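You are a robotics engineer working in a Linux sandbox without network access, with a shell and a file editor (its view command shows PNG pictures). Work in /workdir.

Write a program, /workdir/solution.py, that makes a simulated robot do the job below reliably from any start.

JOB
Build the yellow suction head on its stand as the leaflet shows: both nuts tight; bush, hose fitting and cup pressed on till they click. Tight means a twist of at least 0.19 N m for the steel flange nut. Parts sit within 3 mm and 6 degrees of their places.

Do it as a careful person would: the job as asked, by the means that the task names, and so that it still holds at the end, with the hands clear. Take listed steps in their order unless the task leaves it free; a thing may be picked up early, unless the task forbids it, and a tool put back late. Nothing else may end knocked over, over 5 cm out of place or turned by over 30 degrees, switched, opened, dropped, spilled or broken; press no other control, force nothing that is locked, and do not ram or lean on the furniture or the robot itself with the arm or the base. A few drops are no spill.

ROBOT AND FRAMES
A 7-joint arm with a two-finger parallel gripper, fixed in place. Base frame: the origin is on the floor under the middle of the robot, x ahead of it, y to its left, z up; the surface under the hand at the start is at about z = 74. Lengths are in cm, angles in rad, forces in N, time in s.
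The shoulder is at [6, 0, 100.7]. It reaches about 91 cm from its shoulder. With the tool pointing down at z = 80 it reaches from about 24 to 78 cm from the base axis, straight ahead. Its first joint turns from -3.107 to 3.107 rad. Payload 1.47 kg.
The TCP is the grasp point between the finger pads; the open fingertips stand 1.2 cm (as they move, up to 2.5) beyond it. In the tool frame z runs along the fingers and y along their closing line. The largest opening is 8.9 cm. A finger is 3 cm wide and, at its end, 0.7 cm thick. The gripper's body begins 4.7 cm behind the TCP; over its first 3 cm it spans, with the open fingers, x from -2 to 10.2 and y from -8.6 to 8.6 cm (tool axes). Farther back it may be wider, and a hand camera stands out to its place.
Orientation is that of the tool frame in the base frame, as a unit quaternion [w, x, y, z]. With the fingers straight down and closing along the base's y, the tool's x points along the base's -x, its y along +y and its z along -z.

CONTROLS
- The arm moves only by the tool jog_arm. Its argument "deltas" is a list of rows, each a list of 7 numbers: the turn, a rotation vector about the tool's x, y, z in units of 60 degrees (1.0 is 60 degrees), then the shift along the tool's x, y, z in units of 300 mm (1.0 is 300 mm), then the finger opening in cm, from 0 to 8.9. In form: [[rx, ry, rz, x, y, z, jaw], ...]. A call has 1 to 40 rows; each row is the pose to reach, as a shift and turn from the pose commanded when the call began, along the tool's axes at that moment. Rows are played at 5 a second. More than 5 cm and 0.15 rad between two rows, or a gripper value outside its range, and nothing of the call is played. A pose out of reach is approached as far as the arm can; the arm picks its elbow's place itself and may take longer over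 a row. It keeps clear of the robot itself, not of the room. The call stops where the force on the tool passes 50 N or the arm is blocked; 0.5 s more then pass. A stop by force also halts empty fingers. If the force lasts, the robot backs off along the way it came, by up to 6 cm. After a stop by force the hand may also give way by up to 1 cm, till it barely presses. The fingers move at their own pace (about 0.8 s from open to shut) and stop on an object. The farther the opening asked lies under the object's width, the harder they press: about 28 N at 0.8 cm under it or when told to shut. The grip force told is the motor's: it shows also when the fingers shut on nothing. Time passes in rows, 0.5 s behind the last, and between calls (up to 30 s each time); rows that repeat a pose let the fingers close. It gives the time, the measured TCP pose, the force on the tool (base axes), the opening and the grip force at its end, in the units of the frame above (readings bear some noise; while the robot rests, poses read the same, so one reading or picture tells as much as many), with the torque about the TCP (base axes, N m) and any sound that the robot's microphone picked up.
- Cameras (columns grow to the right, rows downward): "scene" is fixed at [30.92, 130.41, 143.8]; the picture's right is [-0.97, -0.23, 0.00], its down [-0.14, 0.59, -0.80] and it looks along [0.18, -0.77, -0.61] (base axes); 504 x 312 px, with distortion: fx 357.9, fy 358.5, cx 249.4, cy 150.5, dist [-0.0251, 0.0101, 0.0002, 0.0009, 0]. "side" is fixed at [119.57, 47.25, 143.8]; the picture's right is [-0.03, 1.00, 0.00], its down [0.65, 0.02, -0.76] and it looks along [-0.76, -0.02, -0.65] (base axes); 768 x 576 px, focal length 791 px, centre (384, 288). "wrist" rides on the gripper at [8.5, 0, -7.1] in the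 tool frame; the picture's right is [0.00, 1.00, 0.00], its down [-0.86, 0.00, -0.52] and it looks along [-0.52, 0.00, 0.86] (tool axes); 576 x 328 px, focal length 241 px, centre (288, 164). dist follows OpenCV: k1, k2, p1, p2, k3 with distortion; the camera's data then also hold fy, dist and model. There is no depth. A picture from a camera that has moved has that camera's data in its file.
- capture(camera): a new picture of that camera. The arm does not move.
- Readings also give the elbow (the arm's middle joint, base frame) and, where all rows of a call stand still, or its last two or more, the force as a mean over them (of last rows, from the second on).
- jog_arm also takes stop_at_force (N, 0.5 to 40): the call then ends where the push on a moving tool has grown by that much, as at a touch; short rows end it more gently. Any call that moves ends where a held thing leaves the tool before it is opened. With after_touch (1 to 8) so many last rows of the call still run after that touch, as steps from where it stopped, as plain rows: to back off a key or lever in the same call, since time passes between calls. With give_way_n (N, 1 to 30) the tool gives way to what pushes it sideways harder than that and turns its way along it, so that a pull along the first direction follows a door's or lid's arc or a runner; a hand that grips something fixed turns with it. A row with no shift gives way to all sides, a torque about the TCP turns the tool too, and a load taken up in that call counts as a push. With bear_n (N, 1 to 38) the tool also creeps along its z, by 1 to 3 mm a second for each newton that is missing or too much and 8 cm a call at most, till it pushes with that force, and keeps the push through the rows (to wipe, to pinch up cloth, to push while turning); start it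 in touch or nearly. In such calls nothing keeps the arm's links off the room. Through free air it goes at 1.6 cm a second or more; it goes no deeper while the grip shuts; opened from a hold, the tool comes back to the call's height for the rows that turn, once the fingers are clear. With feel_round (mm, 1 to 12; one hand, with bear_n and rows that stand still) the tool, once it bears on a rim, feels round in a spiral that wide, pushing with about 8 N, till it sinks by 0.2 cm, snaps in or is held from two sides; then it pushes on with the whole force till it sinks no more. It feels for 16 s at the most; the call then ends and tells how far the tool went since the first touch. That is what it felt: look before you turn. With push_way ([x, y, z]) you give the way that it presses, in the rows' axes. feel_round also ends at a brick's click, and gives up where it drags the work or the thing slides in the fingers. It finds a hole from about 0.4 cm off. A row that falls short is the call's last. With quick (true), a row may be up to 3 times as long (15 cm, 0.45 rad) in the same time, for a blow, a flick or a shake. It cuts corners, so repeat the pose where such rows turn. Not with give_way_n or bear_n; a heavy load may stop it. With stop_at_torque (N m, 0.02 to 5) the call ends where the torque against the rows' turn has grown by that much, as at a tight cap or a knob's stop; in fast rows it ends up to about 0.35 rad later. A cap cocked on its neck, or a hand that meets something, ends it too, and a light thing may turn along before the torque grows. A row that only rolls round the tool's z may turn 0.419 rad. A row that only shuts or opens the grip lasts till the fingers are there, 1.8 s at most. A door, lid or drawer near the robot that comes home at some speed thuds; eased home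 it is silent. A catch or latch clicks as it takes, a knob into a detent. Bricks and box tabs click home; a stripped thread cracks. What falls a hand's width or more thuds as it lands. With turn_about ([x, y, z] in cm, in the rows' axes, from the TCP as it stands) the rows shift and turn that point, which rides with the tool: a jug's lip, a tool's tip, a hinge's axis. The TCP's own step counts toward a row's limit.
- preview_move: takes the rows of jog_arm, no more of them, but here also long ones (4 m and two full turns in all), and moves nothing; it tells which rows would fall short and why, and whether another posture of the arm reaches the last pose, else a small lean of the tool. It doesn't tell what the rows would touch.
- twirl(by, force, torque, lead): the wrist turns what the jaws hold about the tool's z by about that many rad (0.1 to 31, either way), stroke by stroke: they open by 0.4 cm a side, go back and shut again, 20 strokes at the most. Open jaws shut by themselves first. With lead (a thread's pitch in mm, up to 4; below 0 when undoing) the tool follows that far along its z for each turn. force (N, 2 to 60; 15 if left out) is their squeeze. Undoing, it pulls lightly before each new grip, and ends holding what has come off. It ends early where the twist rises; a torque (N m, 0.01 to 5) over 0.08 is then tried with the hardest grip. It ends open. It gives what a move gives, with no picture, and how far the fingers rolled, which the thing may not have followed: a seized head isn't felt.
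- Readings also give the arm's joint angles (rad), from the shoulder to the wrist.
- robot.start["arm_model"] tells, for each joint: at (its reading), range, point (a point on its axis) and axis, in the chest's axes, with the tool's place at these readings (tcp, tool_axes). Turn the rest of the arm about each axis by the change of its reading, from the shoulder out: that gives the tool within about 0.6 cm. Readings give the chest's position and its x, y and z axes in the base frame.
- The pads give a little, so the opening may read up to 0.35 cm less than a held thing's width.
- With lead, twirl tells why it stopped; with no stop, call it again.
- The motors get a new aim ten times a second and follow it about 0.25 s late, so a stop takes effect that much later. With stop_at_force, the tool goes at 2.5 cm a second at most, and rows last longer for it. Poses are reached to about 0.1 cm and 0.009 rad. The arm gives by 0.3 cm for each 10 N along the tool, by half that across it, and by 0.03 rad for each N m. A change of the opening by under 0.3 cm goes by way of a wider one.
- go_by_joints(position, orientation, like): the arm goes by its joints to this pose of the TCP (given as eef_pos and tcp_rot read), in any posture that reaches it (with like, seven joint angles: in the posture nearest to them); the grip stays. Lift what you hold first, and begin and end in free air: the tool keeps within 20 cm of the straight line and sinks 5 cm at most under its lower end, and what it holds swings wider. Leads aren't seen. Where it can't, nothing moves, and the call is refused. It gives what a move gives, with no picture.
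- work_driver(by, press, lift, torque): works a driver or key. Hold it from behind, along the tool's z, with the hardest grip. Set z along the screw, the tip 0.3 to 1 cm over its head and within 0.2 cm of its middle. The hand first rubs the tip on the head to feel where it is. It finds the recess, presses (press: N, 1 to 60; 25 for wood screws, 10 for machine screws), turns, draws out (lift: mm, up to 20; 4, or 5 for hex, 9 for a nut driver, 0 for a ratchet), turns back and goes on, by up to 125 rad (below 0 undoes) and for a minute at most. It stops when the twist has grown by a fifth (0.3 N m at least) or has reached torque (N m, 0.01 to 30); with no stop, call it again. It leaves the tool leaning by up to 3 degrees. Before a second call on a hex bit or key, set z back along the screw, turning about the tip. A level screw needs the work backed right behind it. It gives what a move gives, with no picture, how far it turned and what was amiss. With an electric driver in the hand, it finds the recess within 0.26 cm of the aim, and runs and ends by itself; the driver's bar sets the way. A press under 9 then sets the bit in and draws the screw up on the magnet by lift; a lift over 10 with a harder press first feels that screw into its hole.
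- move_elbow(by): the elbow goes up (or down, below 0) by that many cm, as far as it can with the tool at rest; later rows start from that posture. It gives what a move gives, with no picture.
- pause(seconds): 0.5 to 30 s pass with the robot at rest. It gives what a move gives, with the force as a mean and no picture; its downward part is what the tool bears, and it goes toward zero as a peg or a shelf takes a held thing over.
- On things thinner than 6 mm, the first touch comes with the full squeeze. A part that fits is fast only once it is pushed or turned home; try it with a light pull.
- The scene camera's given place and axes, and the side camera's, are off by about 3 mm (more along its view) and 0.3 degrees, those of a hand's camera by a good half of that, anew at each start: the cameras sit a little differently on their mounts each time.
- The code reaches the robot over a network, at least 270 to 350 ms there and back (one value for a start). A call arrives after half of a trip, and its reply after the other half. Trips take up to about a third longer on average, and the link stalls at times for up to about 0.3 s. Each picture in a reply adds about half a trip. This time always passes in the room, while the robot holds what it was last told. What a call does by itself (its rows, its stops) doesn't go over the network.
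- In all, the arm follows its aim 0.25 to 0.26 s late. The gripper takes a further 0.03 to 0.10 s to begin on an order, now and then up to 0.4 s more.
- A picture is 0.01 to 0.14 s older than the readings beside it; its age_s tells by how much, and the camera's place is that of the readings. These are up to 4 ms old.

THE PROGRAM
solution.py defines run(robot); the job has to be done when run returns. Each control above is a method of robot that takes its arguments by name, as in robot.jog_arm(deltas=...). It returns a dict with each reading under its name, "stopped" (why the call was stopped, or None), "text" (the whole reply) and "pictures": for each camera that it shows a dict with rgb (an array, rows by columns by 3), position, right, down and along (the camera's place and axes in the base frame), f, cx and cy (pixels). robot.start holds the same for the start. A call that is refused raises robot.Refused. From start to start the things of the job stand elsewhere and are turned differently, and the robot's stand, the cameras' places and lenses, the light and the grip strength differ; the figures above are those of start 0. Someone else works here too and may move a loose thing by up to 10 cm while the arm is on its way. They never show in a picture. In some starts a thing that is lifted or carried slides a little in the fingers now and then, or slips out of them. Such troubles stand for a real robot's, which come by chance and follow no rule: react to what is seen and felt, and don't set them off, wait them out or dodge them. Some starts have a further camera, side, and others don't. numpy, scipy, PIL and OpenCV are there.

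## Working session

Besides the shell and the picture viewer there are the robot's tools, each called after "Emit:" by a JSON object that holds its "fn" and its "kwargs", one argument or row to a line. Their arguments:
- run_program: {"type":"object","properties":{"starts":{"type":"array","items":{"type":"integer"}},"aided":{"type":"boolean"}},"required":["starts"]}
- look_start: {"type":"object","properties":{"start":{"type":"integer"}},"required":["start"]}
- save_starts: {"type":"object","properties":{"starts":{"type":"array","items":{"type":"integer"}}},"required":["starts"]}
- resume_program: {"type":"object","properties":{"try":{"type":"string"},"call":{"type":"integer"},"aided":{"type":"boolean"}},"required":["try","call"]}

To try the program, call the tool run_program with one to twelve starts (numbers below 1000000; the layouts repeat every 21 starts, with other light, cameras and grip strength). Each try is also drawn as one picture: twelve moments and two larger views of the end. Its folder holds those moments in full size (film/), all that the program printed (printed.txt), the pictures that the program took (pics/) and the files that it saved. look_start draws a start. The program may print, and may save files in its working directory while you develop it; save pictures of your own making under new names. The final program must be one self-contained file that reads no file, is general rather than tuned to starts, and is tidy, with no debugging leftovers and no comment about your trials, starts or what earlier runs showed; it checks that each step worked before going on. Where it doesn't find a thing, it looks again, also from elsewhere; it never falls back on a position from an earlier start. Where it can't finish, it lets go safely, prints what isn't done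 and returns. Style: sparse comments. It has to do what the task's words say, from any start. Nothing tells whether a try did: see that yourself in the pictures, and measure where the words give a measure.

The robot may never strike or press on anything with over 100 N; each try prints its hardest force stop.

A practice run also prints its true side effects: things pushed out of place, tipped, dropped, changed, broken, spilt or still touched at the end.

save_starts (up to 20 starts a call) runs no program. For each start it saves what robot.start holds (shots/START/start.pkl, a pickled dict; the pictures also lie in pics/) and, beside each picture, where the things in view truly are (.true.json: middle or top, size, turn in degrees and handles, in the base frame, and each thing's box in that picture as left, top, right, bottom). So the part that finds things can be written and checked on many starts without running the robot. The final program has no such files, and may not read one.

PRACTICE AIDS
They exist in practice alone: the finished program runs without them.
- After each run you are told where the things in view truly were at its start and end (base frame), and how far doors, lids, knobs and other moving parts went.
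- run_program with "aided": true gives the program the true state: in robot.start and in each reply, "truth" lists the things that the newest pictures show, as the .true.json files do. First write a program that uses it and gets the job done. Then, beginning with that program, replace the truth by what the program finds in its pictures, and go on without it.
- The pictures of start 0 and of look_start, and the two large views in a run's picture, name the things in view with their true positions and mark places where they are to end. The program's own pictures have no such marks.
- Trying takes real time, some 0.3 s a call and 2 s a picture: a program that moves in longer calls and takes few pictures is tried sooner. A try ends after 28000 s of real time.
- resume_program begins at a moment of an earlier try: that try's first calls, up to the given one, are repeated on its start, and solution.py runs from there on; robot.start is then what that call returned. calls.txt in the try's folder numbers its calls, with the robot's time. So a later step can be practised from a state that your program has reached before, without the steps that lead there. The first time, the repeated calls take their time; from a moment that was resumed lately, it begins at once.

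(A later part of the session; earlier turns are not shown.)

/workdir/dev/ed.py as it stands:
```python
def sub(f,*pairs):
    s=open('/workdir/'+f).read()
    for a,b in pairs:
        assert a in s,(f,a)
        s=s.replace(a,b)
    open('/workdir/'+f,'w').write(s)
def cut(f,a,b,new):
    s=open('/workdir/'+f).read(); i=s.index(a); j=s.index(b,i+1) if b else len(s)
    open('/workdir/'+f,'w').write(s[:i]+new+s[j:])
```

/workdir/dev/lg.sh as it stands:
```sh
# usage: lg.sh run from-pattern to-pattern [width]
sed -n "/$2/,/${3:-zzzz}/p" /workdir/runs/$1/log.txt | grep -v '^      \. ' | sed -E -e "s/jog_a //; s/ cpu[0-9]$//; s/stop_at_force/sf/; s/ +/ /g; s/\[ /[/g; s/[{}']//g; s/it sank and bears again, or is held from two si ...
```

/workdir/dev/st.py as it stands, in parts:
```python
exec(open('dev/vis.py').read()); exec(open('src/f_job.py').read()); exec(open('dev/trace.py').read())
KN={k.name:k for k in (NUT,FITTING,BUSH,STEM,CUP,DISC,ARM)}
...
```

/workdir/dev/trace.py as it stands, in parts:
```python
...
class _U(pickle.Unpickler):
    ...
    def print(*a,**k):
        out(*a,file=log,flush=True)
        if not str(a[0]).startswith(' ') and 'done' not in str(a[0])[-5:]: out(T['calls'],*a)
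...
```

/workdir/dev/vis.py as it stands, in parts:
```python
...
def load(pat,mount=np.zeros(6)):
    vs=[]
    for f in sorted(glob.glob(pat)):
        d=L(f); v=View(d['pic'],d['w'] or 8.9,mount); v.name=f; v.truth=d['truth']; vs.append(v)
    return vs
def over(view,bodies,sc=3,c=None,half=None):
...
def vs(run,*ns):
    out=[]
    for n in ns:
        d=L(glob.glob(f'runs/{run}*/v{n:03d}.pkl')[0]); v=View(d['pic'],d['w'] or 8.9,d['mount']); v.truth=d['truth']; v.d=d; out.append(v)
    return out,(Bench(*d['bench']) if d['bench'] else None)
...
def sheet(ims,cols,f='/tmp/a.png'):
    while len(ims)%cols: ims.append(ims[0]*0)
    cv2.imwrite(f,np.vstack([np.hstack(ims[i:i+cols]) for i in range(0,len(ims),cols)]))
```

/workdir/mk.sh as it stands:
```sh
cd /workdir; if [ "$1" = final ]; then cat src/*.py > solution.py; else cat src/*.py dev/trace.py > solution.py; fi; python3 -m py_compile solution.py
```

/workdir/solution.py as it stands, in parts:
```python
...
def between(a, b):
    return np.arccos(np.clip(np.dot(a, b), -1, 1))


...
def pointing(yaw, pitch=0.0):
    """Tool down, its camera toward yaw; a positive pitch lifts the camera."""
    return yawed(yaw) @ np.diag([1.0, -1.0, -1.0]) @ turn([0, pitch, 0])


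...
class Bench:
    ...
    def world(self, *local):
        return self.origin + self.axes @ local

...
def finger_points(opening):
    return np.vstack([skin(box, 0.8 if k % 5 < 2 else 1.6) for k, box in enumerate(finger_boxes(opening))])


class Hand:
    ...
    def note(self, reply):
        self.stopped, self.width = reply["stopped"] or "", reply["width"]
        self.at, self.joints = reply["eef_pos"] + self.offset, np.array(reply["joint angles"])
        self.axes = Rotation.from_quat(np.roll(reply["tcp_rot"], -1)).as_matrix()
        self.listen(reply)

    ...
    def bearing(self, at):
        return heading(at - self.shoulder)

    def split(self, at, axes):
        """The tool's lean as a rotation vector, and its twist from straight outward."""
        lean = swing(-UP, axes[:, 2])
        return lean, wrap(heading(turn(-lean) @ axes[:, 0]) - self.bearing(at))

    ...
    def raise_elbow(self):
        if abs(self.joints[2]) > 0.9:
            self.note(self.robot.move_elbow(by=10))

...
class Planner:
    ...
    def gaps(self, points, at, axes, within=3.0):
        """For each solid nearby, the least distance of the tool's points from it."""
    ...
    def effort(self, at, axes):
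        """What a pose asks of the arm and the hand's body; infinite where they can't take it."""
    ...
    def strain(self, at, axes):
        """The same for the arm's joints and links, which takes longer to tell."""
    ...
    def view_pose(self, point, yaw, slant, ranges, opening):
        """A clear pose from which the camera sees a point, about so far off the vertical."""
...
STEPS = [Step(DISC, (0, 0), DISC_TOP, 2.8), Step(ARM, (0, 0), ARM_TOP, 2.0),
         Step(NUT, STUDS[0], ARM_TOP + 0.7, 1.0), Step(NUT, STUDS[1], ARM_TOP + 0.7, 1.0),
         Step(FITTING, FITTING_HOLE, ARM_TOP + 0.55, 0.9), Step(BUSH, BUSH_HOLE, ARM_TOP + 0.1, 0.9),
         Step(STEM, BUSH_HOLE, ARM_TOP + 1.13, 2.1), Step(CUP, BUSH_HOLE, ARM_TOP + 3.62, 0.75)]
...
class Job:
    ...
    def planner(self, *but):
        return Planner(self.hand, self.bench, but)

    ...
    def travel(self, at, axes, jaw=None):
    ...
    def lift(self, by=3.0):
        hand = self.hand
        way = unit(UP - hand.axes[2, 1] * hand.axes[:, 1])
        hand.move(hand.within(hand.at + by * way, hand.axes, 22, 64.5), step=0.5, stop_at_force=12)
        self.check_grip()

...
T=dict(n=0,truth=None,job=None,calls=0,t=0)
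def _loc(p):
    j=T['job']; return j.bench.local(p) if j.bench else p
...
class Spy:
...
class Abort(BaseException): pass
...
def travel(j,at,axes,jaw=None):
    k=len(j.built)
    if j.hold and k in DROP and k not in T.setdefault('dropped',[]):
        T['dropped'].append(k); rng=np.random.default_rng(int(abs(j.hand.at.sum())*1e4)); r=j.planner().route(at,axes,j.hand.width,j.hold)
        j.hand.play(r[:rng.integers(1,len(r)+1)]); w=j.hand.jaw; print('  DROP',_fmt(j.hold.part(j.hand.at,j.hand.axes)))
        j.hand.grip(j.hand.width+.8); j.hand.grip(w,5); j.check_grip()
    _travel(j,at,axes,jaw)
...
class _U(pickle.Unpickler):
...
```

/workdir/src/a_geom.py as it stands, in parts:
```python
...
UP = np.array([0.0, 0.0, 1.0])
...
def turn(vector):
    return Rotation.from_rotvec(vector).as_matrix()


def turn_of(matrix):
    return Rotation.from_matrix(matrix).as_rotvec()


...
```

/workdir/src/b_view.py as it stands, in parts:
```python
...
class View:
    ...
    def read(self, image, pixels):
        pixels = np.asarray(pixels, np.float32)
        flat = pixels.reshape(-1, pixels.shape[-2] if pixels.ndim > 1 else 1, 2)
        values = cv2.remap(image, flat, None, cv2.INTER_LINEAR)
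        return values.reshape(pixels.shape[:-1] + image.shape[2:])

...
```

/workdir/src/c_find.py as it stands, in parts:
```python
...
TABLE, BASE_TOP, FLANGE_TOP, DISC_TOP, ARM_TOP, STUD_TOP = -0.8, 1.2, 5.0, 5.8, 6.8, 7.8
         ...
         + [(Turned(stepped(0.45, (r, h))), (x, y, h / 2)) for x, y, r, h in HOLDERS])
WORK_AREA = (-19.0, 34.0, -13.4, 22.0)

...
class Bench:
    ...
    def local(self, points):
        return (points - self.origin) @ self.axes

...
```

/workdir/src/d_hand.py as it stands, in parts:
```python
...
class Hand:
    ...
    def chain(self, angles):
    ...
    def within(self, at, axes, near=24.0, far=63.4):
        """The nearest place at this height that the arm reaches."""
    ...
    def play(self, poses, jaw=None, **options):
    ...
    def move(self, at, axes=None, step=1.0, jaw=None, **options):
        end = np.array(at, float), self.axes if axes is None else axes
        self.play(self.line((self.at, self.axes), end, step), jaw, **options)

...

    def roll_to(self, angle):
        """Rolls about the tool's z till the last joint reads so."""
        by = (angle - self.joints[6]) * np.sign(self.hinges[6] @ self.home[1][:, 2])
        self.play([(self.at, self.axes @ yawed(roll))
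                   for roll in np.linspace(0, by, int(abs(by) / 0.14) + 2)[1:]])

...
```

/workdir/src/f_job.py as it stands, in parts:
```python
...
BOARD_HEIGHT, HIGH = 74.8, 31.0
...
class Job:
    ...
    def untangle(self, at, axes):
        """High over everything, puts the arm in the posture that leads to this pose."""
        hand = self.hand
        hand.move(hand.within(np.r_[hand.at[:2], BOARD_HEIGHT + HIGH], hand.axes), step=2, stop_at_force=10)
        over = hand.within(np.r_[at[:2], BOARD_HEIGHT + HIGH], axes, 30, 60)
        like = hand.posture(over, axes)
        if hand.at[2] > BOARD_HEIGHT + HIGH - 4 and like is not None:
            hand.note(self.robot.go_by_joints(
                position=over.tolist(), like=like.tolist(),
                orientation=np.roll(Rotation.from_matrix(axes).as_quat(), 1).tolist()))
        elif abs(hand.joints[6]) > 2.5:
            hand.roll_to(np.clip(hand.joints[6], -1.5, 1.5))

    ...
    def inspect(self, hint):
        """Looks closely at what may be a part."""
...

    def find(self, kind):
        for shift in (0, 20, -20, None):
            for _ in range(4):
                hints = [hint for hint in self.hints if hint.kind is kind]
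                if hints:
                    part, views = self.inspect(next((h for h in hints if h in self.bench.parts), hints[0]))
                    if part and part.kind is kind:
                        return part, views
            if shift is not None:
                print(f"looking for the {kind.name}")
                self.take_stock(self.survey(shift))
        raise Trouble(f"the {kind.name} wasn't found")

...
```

```bash
cd /workdir; grep -h -A0 "DROP" runs/021_start*/log.txt | wc -l; sh dev/lg.sh 021_start10 "arm: done" "no way" 200 | grep -v "take_stock\|transfer $" | head -24; echo; sh dev/lg.sh 021_start11 "^flange nut: done" "^flange nut: done" 220 | sed -n '5,26p' | cut -c1-200
```

```text
41
suction arm: done
 [195 549s] inspect [< nut [2.83 -9.03 0.7 ] t0 m0.56 e[0.14 -0.04 -0.13] tt0> v65]
 [195 549s] transfer <plan rho0 o[0. 0. 2.12] take lean0 tw-8 4.0 put lean0 tw-7 4.0 end[-0. -2.5 8.05] t0>
 [202 568s] take w2.38 o[-0.01 0. 2.05] q[0.35 0.41 0.55 2.08 -0.32 0.73 0.36]
 DROP < nut [0.19 -2.53 10.06] t0 m0.00>
the flange nut has left the fingers
 [213] move_  at[0.36 -2.03 13.66] F[-0.1 -0.4 -0.4] w3.97 out of reach, approached as far as the arm can: row 1 [0.674, 0.449, 0.279, 1.709, -0.155, 0.995, -2.26]
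 [213 593s] on_seat v69 < nut [0.29 -2.7 7.49] t16 m0.09 e[-0.67 0.93 -0.54] tt90> NONE
looking for the flange nut
 [239 676s] inspect [< nut [-3.19 -9.03 0.7 ] t0 m0.59 e[0.09 -0.08 -0.13] tt0> v82]
 [239 676s] transfer <plan rho0 o[0. 0. 2.12] take lean0 tw-3 4.0 put lean0 tw-1 4.0 end[20. -9. 0.7] t0>
 [248 701s] take w2.38 o[-0. 0. 2.18] q[0.91 0.37 0.09 2.05 -0.05 0.71 0.08]
 [250 704s] fit_held v84 < nut [19.9 -9.12 2.68] t2 m0.41 e[-0.04 0.03 -0.15] tt2> d[-0.04 0. -0. ] a1.6 m0 0.43
 [258] sf: 2 at[20.14 -8.91 2.86] F[0.3 -0.1 -0.5] w2.38 row 11: touch 
 [266 736s] inspect [< nut [20.22 -8.9 0.7 ] t0 m0.55 e[0.14 -0.04 -0.13] tt0> v87]
 [266 736s] transfer <plan rho0 o[0. 0. 2.12] take lean0 tw6 4.0 put lean0 tw4 4.0 end[25. -8. 0.7] t0>
 [275 759s] take w2.31 o[-0.02 0. 2.1 ] q[0.61 0.39 -0.08 2.02 0.04 0.73 -0.14]
 [277 761s] fit_held v89 < nut [25.04 -7.85 2.7 ] t1 m0.50 e[0.09 0.1 -0.13] tt0> d[0.09 -0. 0. ] a1.2 m0 0.45
 [285] sf: 2 at[24.99 -7.9 2.81] F[-0.1 -0.9 0.3] w2.31 row 12: touch 
 [293 791s] inspect [< nut [25.05 -7.94 0.7 ] t0 m0.56 e[0.13 -0.07 -0.13] tt0> v92]
 [293 791s] transfer <plan rho0 o[0. 0. 2.12] take lean0 tw-6 4.0 put lean0 tw-1 4.0 end[20. -9. 0.7] t0>
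 [302 816s] take w2.35 o[-0.01 0. 2.15] q[0.56 0.46 -0.11 1.92 0.07 0.77 0.05]
 [304 818s] fit_held v94 < nut [19.96 -9.13 2.89] t0 m0.57 e[-0.01 0.08 -0.13] tt1> d[-0.09 -0. -0. ] a0.2 m0 0.32
 [310] sf: 2 at[20.03 -8.92 2.84] F[-0.3 0.1 0. ] w2.35 row 11: touch 

 [299 962s] take w2.37 o[-0.88 0. 1.94] q[0.97 0.51 0.32 1.88 -0.22 0.79 0.23]
 DROP < nut [-1.62 -9.89 3.61] t139 m0.00>
the flange nut has left the fingers
 [309 988s] on_seat v97 < nut [-0.21 2.53 7.79] t13 m0.03> NONE
looking for the flange nut
 [329 1028s] take_stock <disc [0.06 -0.06 5.82] t0 m0.00 e[0.12 0.02 -0.1 ] tt0> < arm [0.09 0.09 6.77] t0 m0.64 e[0.15 0.06 -0.15] tt0> < nut [0.04 -2.49 7.52] t1 m0.00 e[0.08 0.01 -0.1 ] tt0> <ting 
 [335 1074s] inspect [< nut [-1.35 -8.77 0.7 ] t180 m0.63 e[0.06 0.05 -0.12] tt180> v110]
 [335 1074s] transfer 
 [335 1074s] transfer <plan rho180 o[-0.9 0. 1.92] take lean0 tw-3 4.0 put lean75 tw23 4.0 end[24. -8. 1.31] t105>
 [344 1103s] take w2.34 o[-0.92 0. 1.84] q[0.82 0.5 0.35 1.89 -0.24 0.79 0.21]
 [346 1107s] fit_held v112 < nut [24.05 -7.97 3.46] t104 m0.58 e[0.09 0.05 -0.06] tt105> d[0.02 0. 0.07] a1.0 m0 0.33
 [351] sf: 2 at[24.43 -9.43 2.74] F[0.1 -0.4 1. ] w2.34 row 10: touch 
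 [356]  at[23.96 -8.27 7.86] F[-0.3 -0.4 -1.2] w3.95 out of reach, approached as far as the arm can: row 20 (row 20: joint 6, 7 at its end (1 is at the shoulder); 
 [357]  at[24.11 -8.35 7.9 ] F[0.4 -0.5 -0.1] w3.95 out of reach, approached as far as the arm can: row 2 (row 2: joint 6, 7 at its end (1 is at the shoulder); sh 
 [358] sf: 10 at[24.18 -8.59 10.73] F[-0.2 -0.1 0.3] w3.95 out of reach, approached as far as the arm can: row 2 (row 2: joint 6, 7 at its end (1 is at the shoulder); sh 
 [360]  at[24.01 -8.32 10.67] F[-0.1 -0.2 -0.3] w3.95 out of reach, approached as far as the arm can: row 17 (row 17: joint 6, 7 at its end (1 is at the shoulder); 
 [361] sf: 10 at[24.13 -8.49 12.49] F[-0.2 0.1 -0.2] w3.95 out of reach, approached as far as the arm can: row 2 (row 2: joint 6, 7 at its end (1 is at the shoulder); sh 
 [363]  at[23.94 -8.24 12.45] F[-0.3 0.4 0.4] w3.95 out of reach, approached as far as the arm can: row 16 (row 16: joint 6, 7 at its end (1 is at the shoulder); 
the arm didnt get there ()
 [364] sf: 12 at[24. -8.35 14.11] F[0.3 -0.8 -0.2] w3.95 out of reach, approached as far as the arm can: row 5 (row 5: joint 6, 7 at its end (1 is at the shoulder); sh 
 [365]  at[23.97 -8.44 14.1 ] F[-0.3 -0.3 -0.3] w3.95 out of reach, approached as far as the arm can: row 2 (row 2: joint 6, 7 at its end (1 is at the shoulder); sh 
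 [366]  at[23.86 -8.37 14.12] F[0.2 0.6 -0.2] w3.95 out of reach, approached as far as the arm can: row 2 (row 2: joint 6, 7 at its end (1 is at the shoulder); sh 
```

```bash
cd /workdir && cat > /tmp/t1.py <<'E'
import cv2,glob,numpy as np
a=[sorted(glob.glob(f'runs/021_start{s}/film/*'))[-1] for s in (10,17)]
print(sorted(glob.glob('runs/021_start17/film/*'))[-4:])
exec(open('dev/vis.py').read())
V_,b=vs('021_start17',41,42,43,48)
for t in V_[0].truth:
    if 'arm' in t['name']: print({k:t[k] for k in t if k!='box'}, b.local(np.array(t['centre'])))
V2,b=vs('021_start10',70,71)
sheet([over(v,[],1) for v in V_+V2],3)
E
python3 /tmp/t1.py
```

```text
['runs/021_start17/film/08_1117s.png', 'runs/021_start17/film/09_1539s.png', 'runs/021_start17/film/10_1711s.png', 'runs/021_start17/film/11_1983s.png']
{'name': 'suction arm', 'centre': [32.5, 54.1, 76.1], 'size': [16.8, 7.4, 1.0], 'yaw': 45.0, 'tilt': 0, 'foot_top_z': [75.6, 76.6]} [-12.028  -2.462   1.428]
```

View /tmp/a.png

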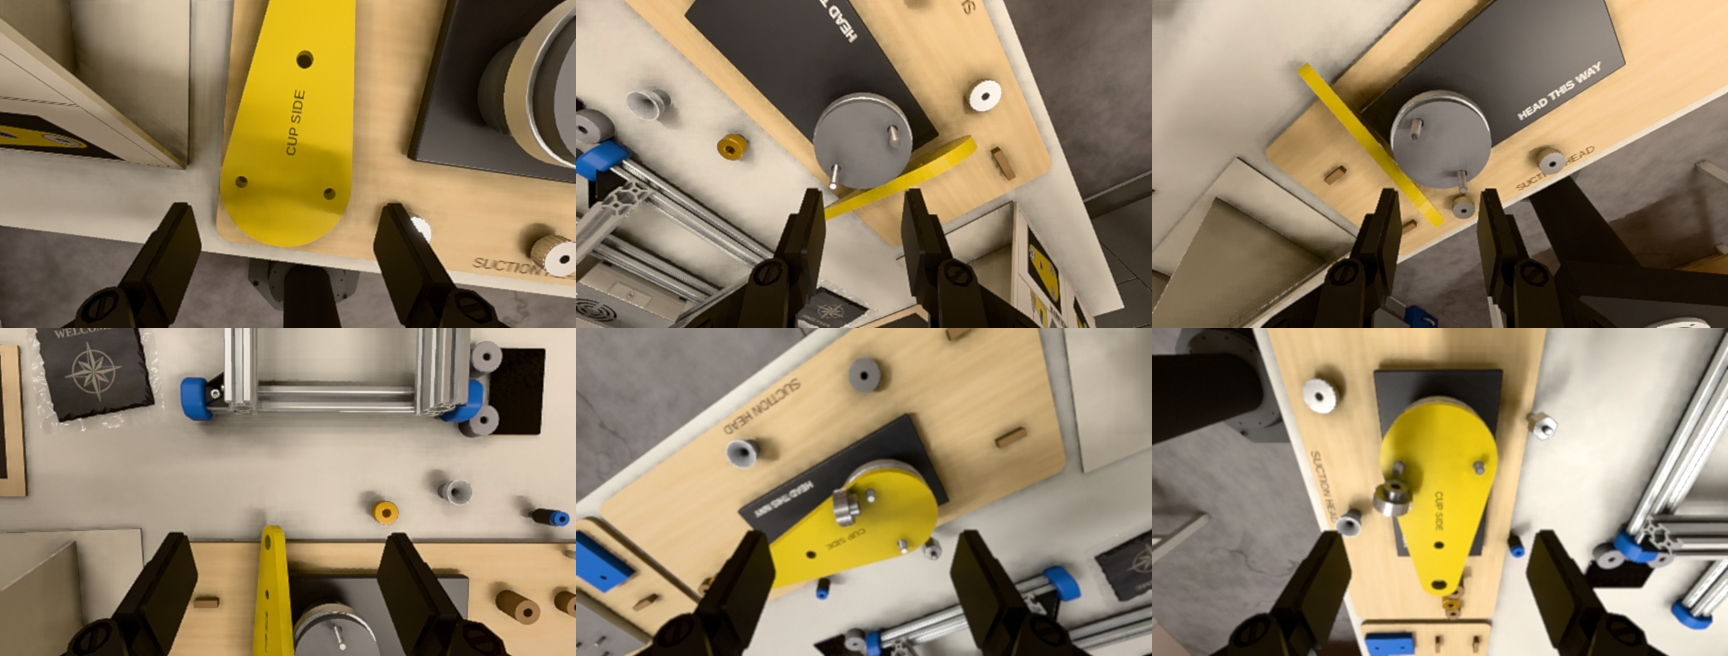

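```bash
cd /workdir && grep -E "^    \[(35[0-9]|36[0-3]|39[0-9]|40[0-5])\]" runs/021_start11/log.txt | sed -E 's/out of reach, approached as far as the arm can/OOR/; s/ +/ /g; s/\(1 is at the shoulder\)//' | cut -c1-210 | sed -n '2,4p;8,20p'; grep -A1 -E "^  \[(39[3-9]|4[0-9][0-9]) " runs/021_start11/log.txt | grep "^  \[" | cut -c1-200 | head -8; for s in 2 10 11 17; do awk '/DROP/{print; f=1} f&&/inspect/&&/-> \[</{sub(/.*-> /,"      => "); print; f=0}' runs/021_start$s/log.txt | sed -E 's/ +/ /g; s/ \[v[0-9].*//; s/ m0.00>//; s/ e\[[^]]*\]//' | paste - - ; echo; done
```

```text
 [356] jog_a {} at[23.96 -8.27 7.86] F[-0.3 -0.4 -1.2] w3.95 OOR: row 20 (row 20: joint 6, 7 at its end ; 
 [357] jog_a {} at[24.11 -8.35 7.9 ] F[ 0.4 -0.5 -0.1] w3.95 OOR: row 2 (row 2: joint 6, 7 at its end ; sh 
 [358] jog_a {'stop_at_force': 10} at[24.18 -8.59 10.73] F[-0.2 -0.1 0.3] w3.95 OOR: row 2 (row 2: joint 6, 7 at its end ; sh 
 [390] jog_a {'stop_at_force': 10} at[10.54 -4.2 24.29] F[ 0. -0.4 0. ] w3.94 OOR: row 1 (row 1: joint 6 at its end ; short 
 [391] jog_a {} at[10.34 -4.19 24.27] F[-0.1 0.7 -0.3] w3.94 OOR: row 2 (row 2: joint 6 at its end ; short 
 [392] jog_a {'stop_at_force': 10} at[10.38 -4.3 24.72] F[0.2 0.4 0.1] w3.94 OOR: row 1 (row 1: joint 6 at its end ; short 
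 [393] jog_a {} at[10.13 -4.3 24.75] F[ 0.6 -0.1 0.9] w3.99 OOR: row 2 (row 2: joint 6 at its end ; short 
 [394] jog_a {'stop_at_force': 12} at[10.33 -4.59 26. ] F[-0.5 0.1 0.2] w3.98 OOR: row 4 (row 4: joint 6 at its end ; short 
 [395] jog_a {} at[10.05 -4.52 25.93] F[-0.1 -0.5 -0.4] w3.98 OOR: row 2 (row 2: joint 6 at its end ; short 
 [396] jog_a {} at[ 9.92 -4.55 25.94] F[-0.5 0. 0.9] w3.98 OOR: row 2 (row 2: joint 6 at its end ; short 
 [397] jog_a {'stop_at_force': 10} at[10.07 -4.59 26.84] F[0.4 0.8 0.5] w3.98 OOR: row 1 (row 1: joint 6 at its end ; short 
 [398] jog_a {} at[ 9.89 -4.62 26.8 ] F[-0.2 -0.2 0.5] w4.01 OOR: row 2 (row 2: joint 6 at its end ; short 
 [399] jog_a {'stop_at_force': 10} at[ 9.88 -4.76 27.44] F[ 0.2 -0.2 0.1] w3.96 OOR: row 1 (row 1: joint 6 at its end ; short 
 [400] go_by {} at[ 1.88 -2.1 31.01] F[0.8 0. 0.2] w3.96 
  [406 1226s] on_seat v116 < nut [-0.25  2.58  7.82] t13 m0.03> NONE o[35.72 54.5  74.68] arm < arm [0.1  0.08 6.79] t0 m0.62 e[ 0.15  0.06 -0.13] tt0> cpu2
  [412 1243s] inspect < nut [24.   -8.    1.31] t105 m1.00 e[1.03 1.58 0.49] tt0> -> [ [v117 v118 v119]] cpu3
  [418 1259s] inspect < nut [  7.9  -12.01   0.65] t5 m0.27> -> [< cup [  7.72 -11.99   1.1 ] t0 m0.43 e[ 0.1   0.07 -0.12] tt0> [v120 v121 v122]] cpu3
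  [425 1284s] inspect < nut [-11.71   1.56   1.18] t89 m0.26> -> [ [v123 v124 v125]] cpu2
  [431 1303s] inspect < nut [-9.92 -7.67  1.02] t60 m0.25> -> [ [v126 v127 v128]] cpu2
  [452 1350s] take_stock <disc [ 0.06 -0.06  5.82] t0 m0.00 e[ 0.12  0.02 -0.1 ] tt0> < arm [0.1  0.08 6.79] t0 m0.62 e[ 0.15  0.06 -0.13] tt0> < nut [ 0.04 -2.49  7.52] t1 m0.00 e[ 0.08  0.01 -0.1 ] 
  [458 1395s] inspect < nut [24.42 -9.79  0.7 ] t2 m0.57 e[ 0.06  0.01 -0.11] tt0> -> [< nut [24.4  -9.76  0.7 ] t0 m0.48 e[ 0.07  0.05 -0.12] tt0> [v139 v140 v141]] cpu3
  [458 1395s] transfer <plan rho0 o[0.   0.   2.12] take lean0 tw3 4.0 put lean0 tw-1 4.0 end[0.   2.5  8.05] t0> cpu0
 DROP <disc [11.67 -3.73 10.24] t0	 => [<disc [11.53 -3.77 1.98] t0 m0.66 tt0>
 DROP < arm [-11.36 -6.74 12.31] t1	 => [< arm [-11.49 -8.01 1.75] t0 m0.76 tt0>
 DROP < nut [-0.03 -2.59 10.08] t0	 => [< nut [ 7.28 11.73 -0.1 ] t0 m0.52 tt0>
 DROP < nut [ 3.71 7.12 10.03] t0	 => [< nut [3.66 7.18 0.7 ] t0 m0.59 tt0>
 DROP <ting [16.03 1.26 9.82] t0	 => [<ting [16.08 1.03 1.45] t0 m0.66 tt0>
 DROP <bush [11.5 -0.15 9.41] t0	 => [<stem [23.49 9.31 1.33] t0 m0.49 tt0>
 DROP <stem [21.82 7.98 11.76] t0	 => [<stem [33.88 16.94 -0.02] t90 m0.44 tt90>
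 DROP < cup [ 5.4 -8.78 12.57] t0	 => [< cup [ 7.02 -7.97 1.05] t78 m0.39 tt77>

 DROP <disc [ 1.9 -0.42 10.15] t0	 => [<disc [ 7.99 -2.14 1.98] t0 m0.62 tt0>
 DROP < arm [-11.49 -6.75 12.45] t1	 => [< arm [-11.45 -7.97 1.75] t0 m0.75 tt0>
 DROP < nut [ 0.19 -2.53 10.06] t0	 => [< nut [-3.19 -9.03 0.7 ] t0 m0.59 tt0>

 DROP <disc [ 16.77 -10.15 10.01] t0	 => [<disc [ 16.82 -10.11 0.78] t0 m0.76 tt0>
 DROP < arm [-1.73 -0.93 12.31] t3	 => [< arm [ 7.09 -3.02 2.15] t0 m0.74 tt0>
 DROP < nut [ -4.13 -10.14 5.71] t1	 => [< nut [ 2.8 -8.97 0.7 ] t0 m0.52 tt0>
 DROP < nut [-1.62 -9.89 3.61] t139	 => [< nut [-1.35 -8.77 0.7 ] t180 m0.63 tt180>
 DROP <ting [13.75 6.87 9.77] t0	 => [<ting [13.78 6.85 1.45] t0 m0.70 tt0>
 DROP <bush [3.81 9.28 9.48] t0	 => [<bush [-3.98 11.49 0.3 ] t90 m0.61 tt90>
 DROP <stem [11.55 0.14 11.51] t0	 => [< cup [ 7.72 -12.01 1.1 ] t0 m0.46 tt0>
 DROP < cup [11.42 0.08 12.65] t0	 => [< cup [7.7 2.2 7.86] t180 m0.60 tt180>

 DROP <disc [ 3.92 -1.54 10.03] t0	 => [<disc [ 8.89 -3.94 1.98] t0 m0.64 tt180>
 DROP < arm [-7.48 -4.37 12.49] t5	
```

```bash
cd /workdir && cat > /tmp/e.py <<'E'
exec(open('dev/ed.py').read())
sub('src/d_hand.py',
('''    def roll_to(self''','''    def climb(self, height):
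        """Goes up, turning as need be to keep the wrist's joints off their ends."""
        for _ in range(14):
            if self.at[2] > height - 1.5 or "force" in self.stopped:
                break
            eased = np.r_[self.joints[:4], np.clip(self.joints, *(self.limits + [0.3, -0.3]).T)[4:]]
            spin = turn_of(self.chain(self.joints)[1].T @ self.chain(eased)[1])
            shift = np.clip(self.within(self.at + 3 * UP, self.axes) - self.at, -3, 3)
            self.play([(self.at + s * shift, self.axes @ turn(s * spin)) for s in (0.25, 0.5, 0.75, 1)],
                      stop_at_force=10)

    def roll_to(self'''))
sub('src/f_job.py',
('''        hand.move(hand.within(np.r_[hand.at[:2], BOARD_HEIGHT + HIGH], hand.axes), step=2, stop_at_force=10)
''','''        hand.climb(BOARD_HEIGHT + HIGH)
'''),
('''                hints = [hint for hint in self.hints if hint.kind is kind]
                if hints:
                    part, views = self.inspect(next((h for h in hints if h in self.bench.parts), hints[0]))
''','''                hints = [hint for hint in self.hints if hint.kind is kind]
                if hints:
                    part, views = self.inspect(max(hints, key=self.urgency))
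'''),
('''    def find(self, kind):
''','''    def urgency(self, hint):
        """The likely places come first, and of those one where the part lies on the head."""
        likely = hint in self.bench.parts
        return likely, likely and self.bench.local(hint.origin)[2] > FLANGE_TOP

    def find(self, kind):
'''))
sub('src/c_find.py',('WORK_AREA = (-19.0, 34.0, -13.4, 22.0)','WORK_AREA = (-19.0, 40.0, -13.4, 22.0)'))
E
python3 /tmp/e.py; python3 - <<'E'
import pickle,numpy as np
s=pickle.load(open('/workdir/shots/0/start.pkl','rb')); print(np.round(s['arm_model']['range'],2).tolist())
E
grep -m2 -A0 "^  \[23[0-9] .*take_stock" runs/021_start10/log.txt | sed -E 's/ e\[[^]]*\]//g; s/ +/ /g' | cut -c1-700; grep -E "^    \[356\]" runs/021_start11/log.txt | cut -c1-300; grep -n "^35[2-7]\|^ *35[2-7]" runs/021_start11/calls.txt | cut -c1-200
```

```text
[[-3.05, 3.05], [-2.02, 2.06], [-3.05, 3.05], [-0.05, 3.16], [-3.05, 3.05], [-1.66, 3.11], [-3.05, 3.05]]
 [233 630s] take_stock <disc [0.06 0.06 5.79] t1 m0.00 tt0> < arm [0.05 0.06 6.77] t0 m0.61 tt0> <ting [12.5 8.43 0.64] t1 m0.63 tt0> < nut [-3.17 -9.08 0.63] t4 m0.63 tt0> <bush [21.75 1.37 1. ] t2 m0.57 tt0> < cup [ 8.78 -8.97 1.09] t0 m0.48 tt0> <stem [-1.3 7.7 2.09] t1 m0.41 tt0> < nut [ 1.57 -2.8 7.94] t89 m0.38 tt90> o[42.83 47.35 74.67] mount[ 0.08 0.05 -0.3 ] cpu58
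    [356] jog_a {} at[23.96 -8.27  7.86] F[-0.3 -0.4 -1.2] w3.95 out of reach, approached as far as the arm can: row 20 (row 20: joint 6, 7 at its end (1 is at the shoulder);  
352:352 1117.6 s jog_arm
353:353 1119.7 s jog_arm
354:354 1125.1 s jog_arm
355:355 1125.4 s capture
356:356 1130.6 s jog_arm
357:357 1132.0 s jog_arm
```

```bash
cd /workdir && cat dev/res.sh; sh dev/res.sh 021_start11 3; grep -n "^RESUME" solution.py; cat >> solution.py <<'E'
STEPS_ALL=STEPS
_b2=Job.build
def _b3(j,step):
    if STEPS.index(step)>3: raise Abort()
    _b2(j,step)
Job.build=_b3
E
```

```text
# usage: res.sh run stepindex  -> builds solution.py to resume there; prints call number
cd /workdir; sh mk.sh; f=$(ls /workdir/runs/$1/state$2_*.pkl); sed -i "s#^RESUME=None#RESUME='$f'#" solution.py; echo $f
/workdir/runs/021_start11/state3_284.pkl
1788:RESUME='/workdir/runs/021_start11/state3_284.pkl'
```

Emit:
{"fn": "resume_program", "kwargs": {
  "try": "021_start11",
  "call": 356,
  "aided": true
}}

```text
start 11: the program ran to its end; ended at 1443 s after 296 calls; force stops 0; side effects: none; picture: runs/022_start11/film.png
truly, at the start (base frame, cm): flange disc middle [40.2, 35.6, 75.2], turned 130.0 degrees; suction arm middle [25.4, 61.2, 76.1], turned 45.0 degrees; cup stem middle [59.0, 40.9, 76.9], turned -155.0 degrees; steel flange nut middle [25.6, 50.3, 75.5], turned 110.0 degrees; steel flange nut middle [31.2, 46.1, 75.5], turned -45.0 degrees; guide bush middle [45.3, 61.2, 75.0], turned 128.0 degrees; hose fitting middle [54.0, 49.7, 75.4], turned -175.0 degrees; suction cup middle [32.6, 40.5, 75.9], turned 0.0 degrees; riser block middle [53.9, 25.2, 75.4], turned -43.0 degrees; jig plate middle [68.8, 19.3, 77.1], turned -45.0 degrees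; card jig board middle [68.6, 18.4, 75.1], turned -45.0 degrees; suction head board middle [38.2, 48.8, 75.5], turned -45.0 degrees; flange stand middle [38.8, 51.3, 78.7], turned -45.0 degrees
truly, at the end (base frame, cm): flange disc middle [35.5, 54.4, 80.2], turned 135.0 degrees; suction arm middle [35.6, 44.5, 76.6], turned -46.0 degrees; cup stem middle [59.0, 40.9, 76.9], turned -155.0 degrees; steel flange nut middle [25.7, 50.3, 75.5], turned 110.0 degrees; steel flange nut middle [31.2, 46.0, 75.5], turned -45.0 degrees; guide bush middle [45.3, 61.2, 75.0], turned 128.0 degrees; hose fitting middle [54.0, 49.7, 75.4], turned -175.0 degrees; suction cup middle [32.6, 40.5, 75.9], turned 0.0 degrees; flange stand middle [38.7, 51.2, 78.7], turned -45.0 degrees; suction head board middle [38.2, 48.8, 75.5], turned -45.0 degrees; suction head leaflet middle [10.1, 78.7, 85.1], turned -46.0 degrees; riser block middle [53.9, 25.2, 75.4], turned -43.0 degrees
32 the arm didn't get there ()
65 the arm didn't get there ()
98 the arm didn't get there ()
131 the arm didn't get there ()
164 the arm didn't get there ()
197 the arm didn't get there ()
230 the arm didn't get there ()
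263 the arm didn't get there ()
263 gave up on the flange nut; not done: flange nut, hose fitting, guide bush, cup stem, suction cup
296 the arm didn't get there ()
```

```bash
cd /workdir && head -34 runs/022_start11/log.txt | sed -E 's/out of reach, approached as far as the arm can/OOR/; s/ +/ /g; s/\(1 is at the shoulder\)//' | cut -c1-150 | sed -n '1,12p;30,34p'; sed -n 355,392p runs/022_start11/calls.txt | tr '\n' ';' | cut -c1-600
```

```text
 [1] jog_a {} at[ -2.33 -28. 14.96] F[-0.6 0.8 -0.2] w3.95 OOR: row 2 (row 2: the arm would meet the robot's body; short by 0. 
 [2] jog_a {} at[ -2.33 -28. 14.97] F[-1.2 -0.8 0.7] w3.95 OOR: row 2 (row 2: the arm would meet the robot's body; short by 1. 
 [3] jog_a {'stop_at_force': 10} at[ -2.36 -28.01 17.16] F[ 0. -0.4 0. ] w3.95 OOR: row 4 (row 4: the arm would meet the robot's body; short by 0. 
 [4] jog_a {'stop_at_force': 10} at[ -2.37 -28.01 17.17] F[-0.1 -0.4 0. ] w3.95 OOR: row 1 (row 1: the arm would meet the robot's body; short by 0. 
 [5] jog_a {'stop_at_force': 10} at[ -2.37 -28.01 17.17] F[ 0. -0.3 -0.2] w3.95 OOR: row 1 (row 1: the arm would meet the robot's body; short by 0. 
 [6] jog_a {'stop_at_force': 10} at[ -2.37 -28.01 17.17] F[-0.4 -0.3 0.2] w3.95 OOR: row 1 (row 1: the arm would meet the robot's body; short by 0. 
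 [7] jog_a {'stop_at_force': 10} at[ -2.37 -28.01 17.17] F[-0.8 -0.1 -1. ] w3.95 OOR: row 1 (row 1: the arm would meet the robot's body; short by 0. 
 [8] jog_a {'stop_at_force': 10} at[ -2.37 -28.01 17.17] F[-0.6 0.2 -0.6] w3.95 OOR: row 1 (row 1: the arm would meet the robot's body; short by 0. 
 [9] jog_a {'stop_at_force': 10} at[ -2.37 -28.01 17.17] F[ 0.7 -0.1 -0.3] w3.95 OOR: row 1 (row 1: the arm would meet the robot's body; short by 0. 
 [10] jog_a {'stop_at_force': 10} at[ -2.37 -28.01 17.17] F[-0.4 -0.2 0. ] w3.95 OOR: row 1 (row 1: the arm would meet the robot's body; short by 0. 
 [11] jog_a {'stop_at_force': 10} at[ -2.37 -28.01 17.17] F[-0.4 0.5 -0.7] w3.95 OOR: row 1 (row 1: the arm would meet the robot's body; short by 0. 
 [12] jog_a {'stop_at_force': 10} at[ -2.37 -28.01 17.17] F[ 0. 0.3 -1. ] w3.95 OOR: row 1 (row 1: the arm would meet the robot's body; short by 0. 
 [30] jog_a {'stop_at_force': 10} at[ -2.37 -28.01 17.17] F[ 0.2 -0.3 -0.5] w3.95 OOR: row 1 (row 1: the arm would meet the robot's body; short by 0. 
 [31] jog_a {'stop_at_force': 10} at[ -2.37 -28.01 17.17] F[ 0.4 -0.2 0.2] w3.95 OOR: row 1 (row 1: the arm would meet the robot's body; short by 0. 
 [32] jog_a {} at[ -2.37 -28.01 17.17] F[-0.1 -0.5 0.8] w3.95 OOR: row 2 (row 2: the arm would meet the robot's body; short by 1. 
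the arm didn't get there ()
 [33] jog_a {'stop_at_force': 12} at[ -2.37 -28.01 17.17] F[-1. 0.3 0. ] w3.95 OOR: row 1 (row 1: the arm would meet the robot's body; short by 0. 
355 1106.8 s capture;356 1112.2 s jog_arm;357 1113.7 s jog_arm;358 1115.0 s jog_arm;359 1117.0 s jog_arm;360 1118.0 s jog_arm;361 1119.1 s jog_arm;362 1120.2 s jog_arm;363 1121.3 s jog_arm;364 1122.3 s jog_arm;365 1123.5 s jog_arm;366 1124.5 s jog_arm;367 1125.6 s jog_arm;368 1126.7 s jog_arm;369 1127.7 s jog_arm;370 1128.8 s jog_arm;371 1129.9 s jog_arm;372 1130.9 s jog_arm;373 1132.2 s jog_arm;374 1133.3 s jog_arm;375 1134.3 s jog_arm;376 1135.3 s jog_arm;377 1136.4 s jog_arm;378 1137.5 s jog_arm;379 1138.5 s jog_arm;380 1139.5 s jog_arm;381 1140.6 s jog_arm;382 1141.8 s jog_arm;383 1143.0 s
```

```bash
cd /workdir; cat runs/01[6-9]*/log.txt runs/02[01]*/log.txt | grep -A1 -E "take lean(5|6|7|8|9)[0-9]" | grep -E "take " | sed -E 's/ +/ /g; s/.*plan (rho[0-9]+).*take (lean[0-9]+ tw[-0-9]+).*/\1 \2/; s/.*q\[/ q[/' | paste - - | cut -c1-100; grep -h "move_ " runs/01[6-9]*/log.txt runs/02[01]*/log.txt | sed -E 's/.*\[([^]]*)\]$/\1/' | awk -F', ' '($2>1.2||$6<0.2)' | head; grep -c "joint [0-9].* at its end" runs/01[6-9]*/log.txt runs/02[01]*/log.txt | grep -v ":0"; grep -h -E "put lean(6|7|8|9)[0-9]" runs/01[6-9]*/log.txt runs/02[01]*/log.txt | sed -E 's/ +/ /g; s/.*put (lean[0-9]+ tw[-0-9]+).*end(\[[^]]*\]).*/\1 \2/' | tr '\n' ';'
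```

```text
rho15 lean50 tw-19	 q[ 0.94 0.23 -0.13 2.39 -2.28 0.43 2.58] cpu0
rho0 lean65 tw1	 q[ 0.34 0.76 0.17 2.76 -0.04 -1.5 -0.14] cpu0
rho8 lean82 tw32	 q[-1.33 1.81 1.09 2.57 -0.16 -0.28 -1.92] cpu0
rho15 lean75 tw-62	 q[ 1.43 0.54 0.21 2.27 -1.51 1.42 2.79] cpu0
rho15 lean50 tw-8	 q[ 0.12 0.26 0.53 2.4 -2.69 0.4 2.69] cpu0
rho23 lean56 tw-75	
runs/017_start6/log.txt:14
runs/021_start11/log.txt:40
lean90 tw-27 [ 6.8 -0.02 7.35];lean68 tw112 [ 3. -9. 1.32];lean90 tw25 [11.53 -0.03 7.95];lean60 tw99 [11. -9. 1.];lean68 tw117 [-6. -9. 1.32];lean75 tw33 [18. -9. 1.32];lean68 tw117 [-6. -9. 1.32];lean75 tw-32 [ 3. -9. 1.31];lean75 tw23 [24. -8. 1.31];lean60 tw105 [16. -8. 2.08];lean75 tw114 [ -4. -10. 2.12];lean75 tw91 [11.47 -0.21 10.42];
```

```bash
cd /workdir && sh mk.sh && cat >> solution.py <<'E'

def run(robot):
    global print
    import builtins; log=open('log.txt','w'); out=builtins.print
    def print(*a,**k): out(*a,file=log,flush=True)
    j=Job(Spy(robot)); d,j.hand.offset,_=_U(open('/workdir/runs/021_start11/state3_284.pkl','rb')).load(); j.__dict__.update(d); b=j.bench; h=j.hand
    b.parts+=[p for p in _U(open(glob.glob('/workdir/runs/021_start11/state0_*.pkl')[0],'rb')).load()[0]['bench'].parts]
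    rng=np.random.default_rng(0); n=0; low=[999]; note=h.note
    def spy(r): low[0]=min(low[0],r['elbow'][2]); note(r)
    h.note=spy
    un=j.untangle
    def u(*a): T['un']=T.get('un',0)+1; un(*a)
    j.untangle=u
    while n<30:
        p=b.world(*[(24,-8,4),(11.5,0,10.5),(rng.uniform(-6,26),rng.uniform(-10,12),4)][0 if n==0 else rng.integers(1,3)])
        yaw=h.bearing(p)+(0.4 if n==0 else rng.uniform(-2.1,2.1)); ax=pointing(yaw,np.radians(75 if n==0 else rng.uniform(55,90))); p=p-2*ax[:,2]; pl=j.planner()
        if n and (pl.effort(p,ax)+pl.strain(p,ax)>4 or pl.gaps(finger_points(4),p,ax).min()<1): continue
        n+=1; low[0]=999; T['un']=0; c=T['calls']; s=''
        try:
            j.travel(p,ax,4); s+=f'there q{h.joints} un{T["un"]} '
            j.lift(); q=b.world(*b.local(p)*[1,1,0])
            j.travel(*pl.view_pose(b.world(8,0,6),h.bearing(p)+rng.uniform(-1.5,1.5),32,(18,22,26),4),4); h.raise_elbow()
            s+=f'back q{h.joints}'
        except (Trouble,robot.Refused,TypeError) as t: s+=str(t)
        out(n,_loc(p).round(),'tw%.1f'%h.split(p,ax)[1],'lean%.0f'%np.degrees(between(ax[:,2],-UP)),s.replace('  ',' '),'un',T['un'],'elbow',low[0])
import glob
E
```

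```text
(no output)
```

Emit:
{"fn": "run_program", "kwargs": {
  "starts": [11]
}}

```text
start 11: the program ran to its end; ended at 481 s after 111 calls; force stops 0; side effects: none; picture: runs/023_start11/film.png
truly, at the start (base frame, cm): flange disc middle [40.2, 35.6, 75.2], turned 130.0 degrees; suction arm middle [25.4, 61.2, 76.1], turned 45.0 degrees; cup stem middle [59.0, 40.9, 76.9], turned -155.0 degrees; steel flange nut middle [25.6, 50.3, 75.5], turned 110.0 degrees; steel flange nut middle [31.2, 46.1, 75.5], turned -45.0 degrees; guide bush middle [45.3, 61.2, 75.0], turned 128.0 degrees; hose fitting middle [54.0, 49.7, 75.4], turned -175.0 degrees; suction cup middle [32.6, 40.5, 75.9], turned 0.0 degrees; riser block middle [53.9, 25.2, 75.4], turned -43.0 degrees; jig plate middle [68.8, 19.3, 77.1], turned -45.0 degrees; card jig board middle [68.6, 18.4, 75.1], turned -45.0 degrees; suction head board middle [38.2, 48.8, 75.5], turned -45.0 degrees; flange stand middle [38.8, 51.3, 78.7], turned -45.0 degrees
truly, at the end (base frame, cm): flange disc middle [40.2, 35.6, 75.2], turned 130.0 degrees; suction arm middle [25.4, 61.2, 76.1], turned 45.0 degrees; cup stem middle [59.0, 40.9, 76.9], turned -155.0 degrees; steel flange nut middle [25.6, 50.3, 75.5], turned 110.0 degrees; steel flange nut middle [31.2, 46.1, 75.5], turned -45.0 degrees; guide bush middle [45.3, 61.2, 75.0], turned 128.0 degrees; hose fitting middle [54.0, 49.7, 75.4], turned -175.0 degrees; suction cup middle [32.6, 40.5, 75.9], turned 0.0 degrees; flange stand middle [38.8, 51.3, 78.7], turned -45.0 degrees; suction head board middle [38.2, 48.8, 75.5], turned -45.0 degrees; grey spacer middle [60.4, 58.1, 74.8], turned -45.0 degrees; metal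 card middle [65.5, 57.3, 74.3], turned -45.0 degrees; metal card middle [65.6, 57.3, 74.2], turned -45.0 degrees; metal card middle [65.6, 57.3, 74.1], turned -46.0 degrees; metal card middle [65.6, 57.2, 74.0], turned -45.0 degrees; grey spacer middle [64.5, 62.3, 74.8], turned -45.0 degrees
[ 0.58 0.6  0.5  1.51 -0.31 1.12 -0.72] un 0 elbow 122.48
14 [11. -2. 11.] tw-0.4 lean84 there q[ 1.05 0.44 0.05 2.36 -2.52 1.19 2.92] un0 back q[ 0.64 0.54 0.36 1.56 -0.18 1.07 1.61] un 0 elbow 123.25
15 [13.  0. 11.] tw1.6 lean86 there q[-0.21 1.56 1.24 1.27 0.1  1.35 -1.87] un0 back q[ 0.54 0.63 0.54 1.47 -0.33 1.15 0.26] un 0 elbow 99.29
16 [11. -2. 11.] tw-0.5 lean87 there q[ 0.98 0.5  0.17 2.33 -2.43 1.32 2.87] un0 back q[ 0.55 0.62 0.53 1.48 -0.33 1.15 0.04] un 0 elbow 121.97
17 [13. -7.  5.] tw0.1 lean58 there q[ 0.73 0.64 0.07 2.56 -0.16 -1.06 -0.06] un0 back q[ 0.39 0.67 0.78 1.52 -0.51 1.17 -1.06] un 0 elbow 121.0
18 [11. -2. 12.] tw-0.5 lean57 there q[ 0.74 0.31 0.28 2.2 -2.05 0.61 2.4 ] un0 back q[ 0.45 0.65 0.68 1.49 -0.44 1.16 -0.37] un 0 elbow 121.37
19 [13.  0. 11.] tw1.6 lean72 there q[-0.16 1.37 1.16 1.3  0.05 1.32 -1.84] un0 back q[ 0.39 0.67 0.78 1.51 -0.51 1.17 -0.83] un 0 elbow 104.55
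20 [10.  0. 12.] tw-1.8 lean57 there q[ 1.24 1.03 -0.01 0.98 -0.8  1.75 2.24] un0 back q[ 0.4  0.67 0.75 1.51 -0.5  1.17 -0.76] un 0 elbow 111.29
21 [12. -2. 11.] tw0.0 lean83 there q[ 1.5  1.07 -0.7  2.31 0.08 -1.47 0.62] un0 back q[ 0.48 0.6  0.58 1.53 -0.34 1.11 1.47] un 0 elbow 111.37
22 [13. -0. 11.] tw1.3 lean72 there q[-0.47 1.6  1.41 1.72 -0.33 0.91 -1.53] un0 back q[ 0.68 0.55 0.36 1.55 -0.23 1.09 -1.22] un 0 elbow 98.9
23 [12. -2. 11.] tw-0.1 lean83 there q[ 1.65 1.12 -0.75 2.32 0.28 -1.36 0.68] un0 back q[ 0.73 0.58 0.29 1.49 -0.18 1.12 -0.15] un 0 elbow 110.1
24 [12. -2. 12.] tw0.2 lean59 there q[ 0.18 0.58 0.66 2.44 -0.1 -0.75 -0.39] un0 back q[ 0.81 0.57 0.17 1.47 -0.09 1.12 0.39] un 0 elbow 122.42
25 [13. -1. 11.] tw1.1 lean87 there q[-0.31 1.06 0.93 1.87 1.02 0.92 -2.46] un0 back q[ 0.8  0.57 0.19 1.49 -0.12 1.11 0.23] un 0 elbow 112.1
26 [12. -2. 12.] tw0.4 lean59 there q[-0.36 0.99 1.26 2.42 0.25 -0.55 -1.24] un0 back q[ 0.65 0.57 0.41 1.52 -0.26 1.11 -1.06] un 0 elbow 115.39
27 [12. -2. 12.] tw0.4 lean59 there q[-0.36 1.02 1.29 2.41 0.3 -0.55 -1.32] un0 back q[ 0.76 0.56 0.25 1.5 -0.15 1.11 -0.51] un 0 elbow 114.69
28 [24. -9.  5.] tw0.9 lean66 there q[-0.12 0.5  0.44 2.3  1.66 0.87 -2.75] un0 back q[ 0.84 0.54 0.11 1.54 -0.05 1.08 1.28] un 0 elbow 123.22
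29 [13. -1. 11.] tw0.6 lean76 there q[-0.62 1.58 1.42 2.33 0.47 -0.26 -2.12] un0 back q[ 0.84 0.53 0.11 1.55 -0.04 1.08 1.36] un 0 elbow 99.55
30 [13. -1. 12.] tw0.8 lean60 there q[-0.36 0.8  1.16 2.13 0.95 0.29 -2.11] un0 back q[ 0.79 0.56 0.18 1.5 -0.1  1.1  0.7 ] un 0 elbow 119.5
```

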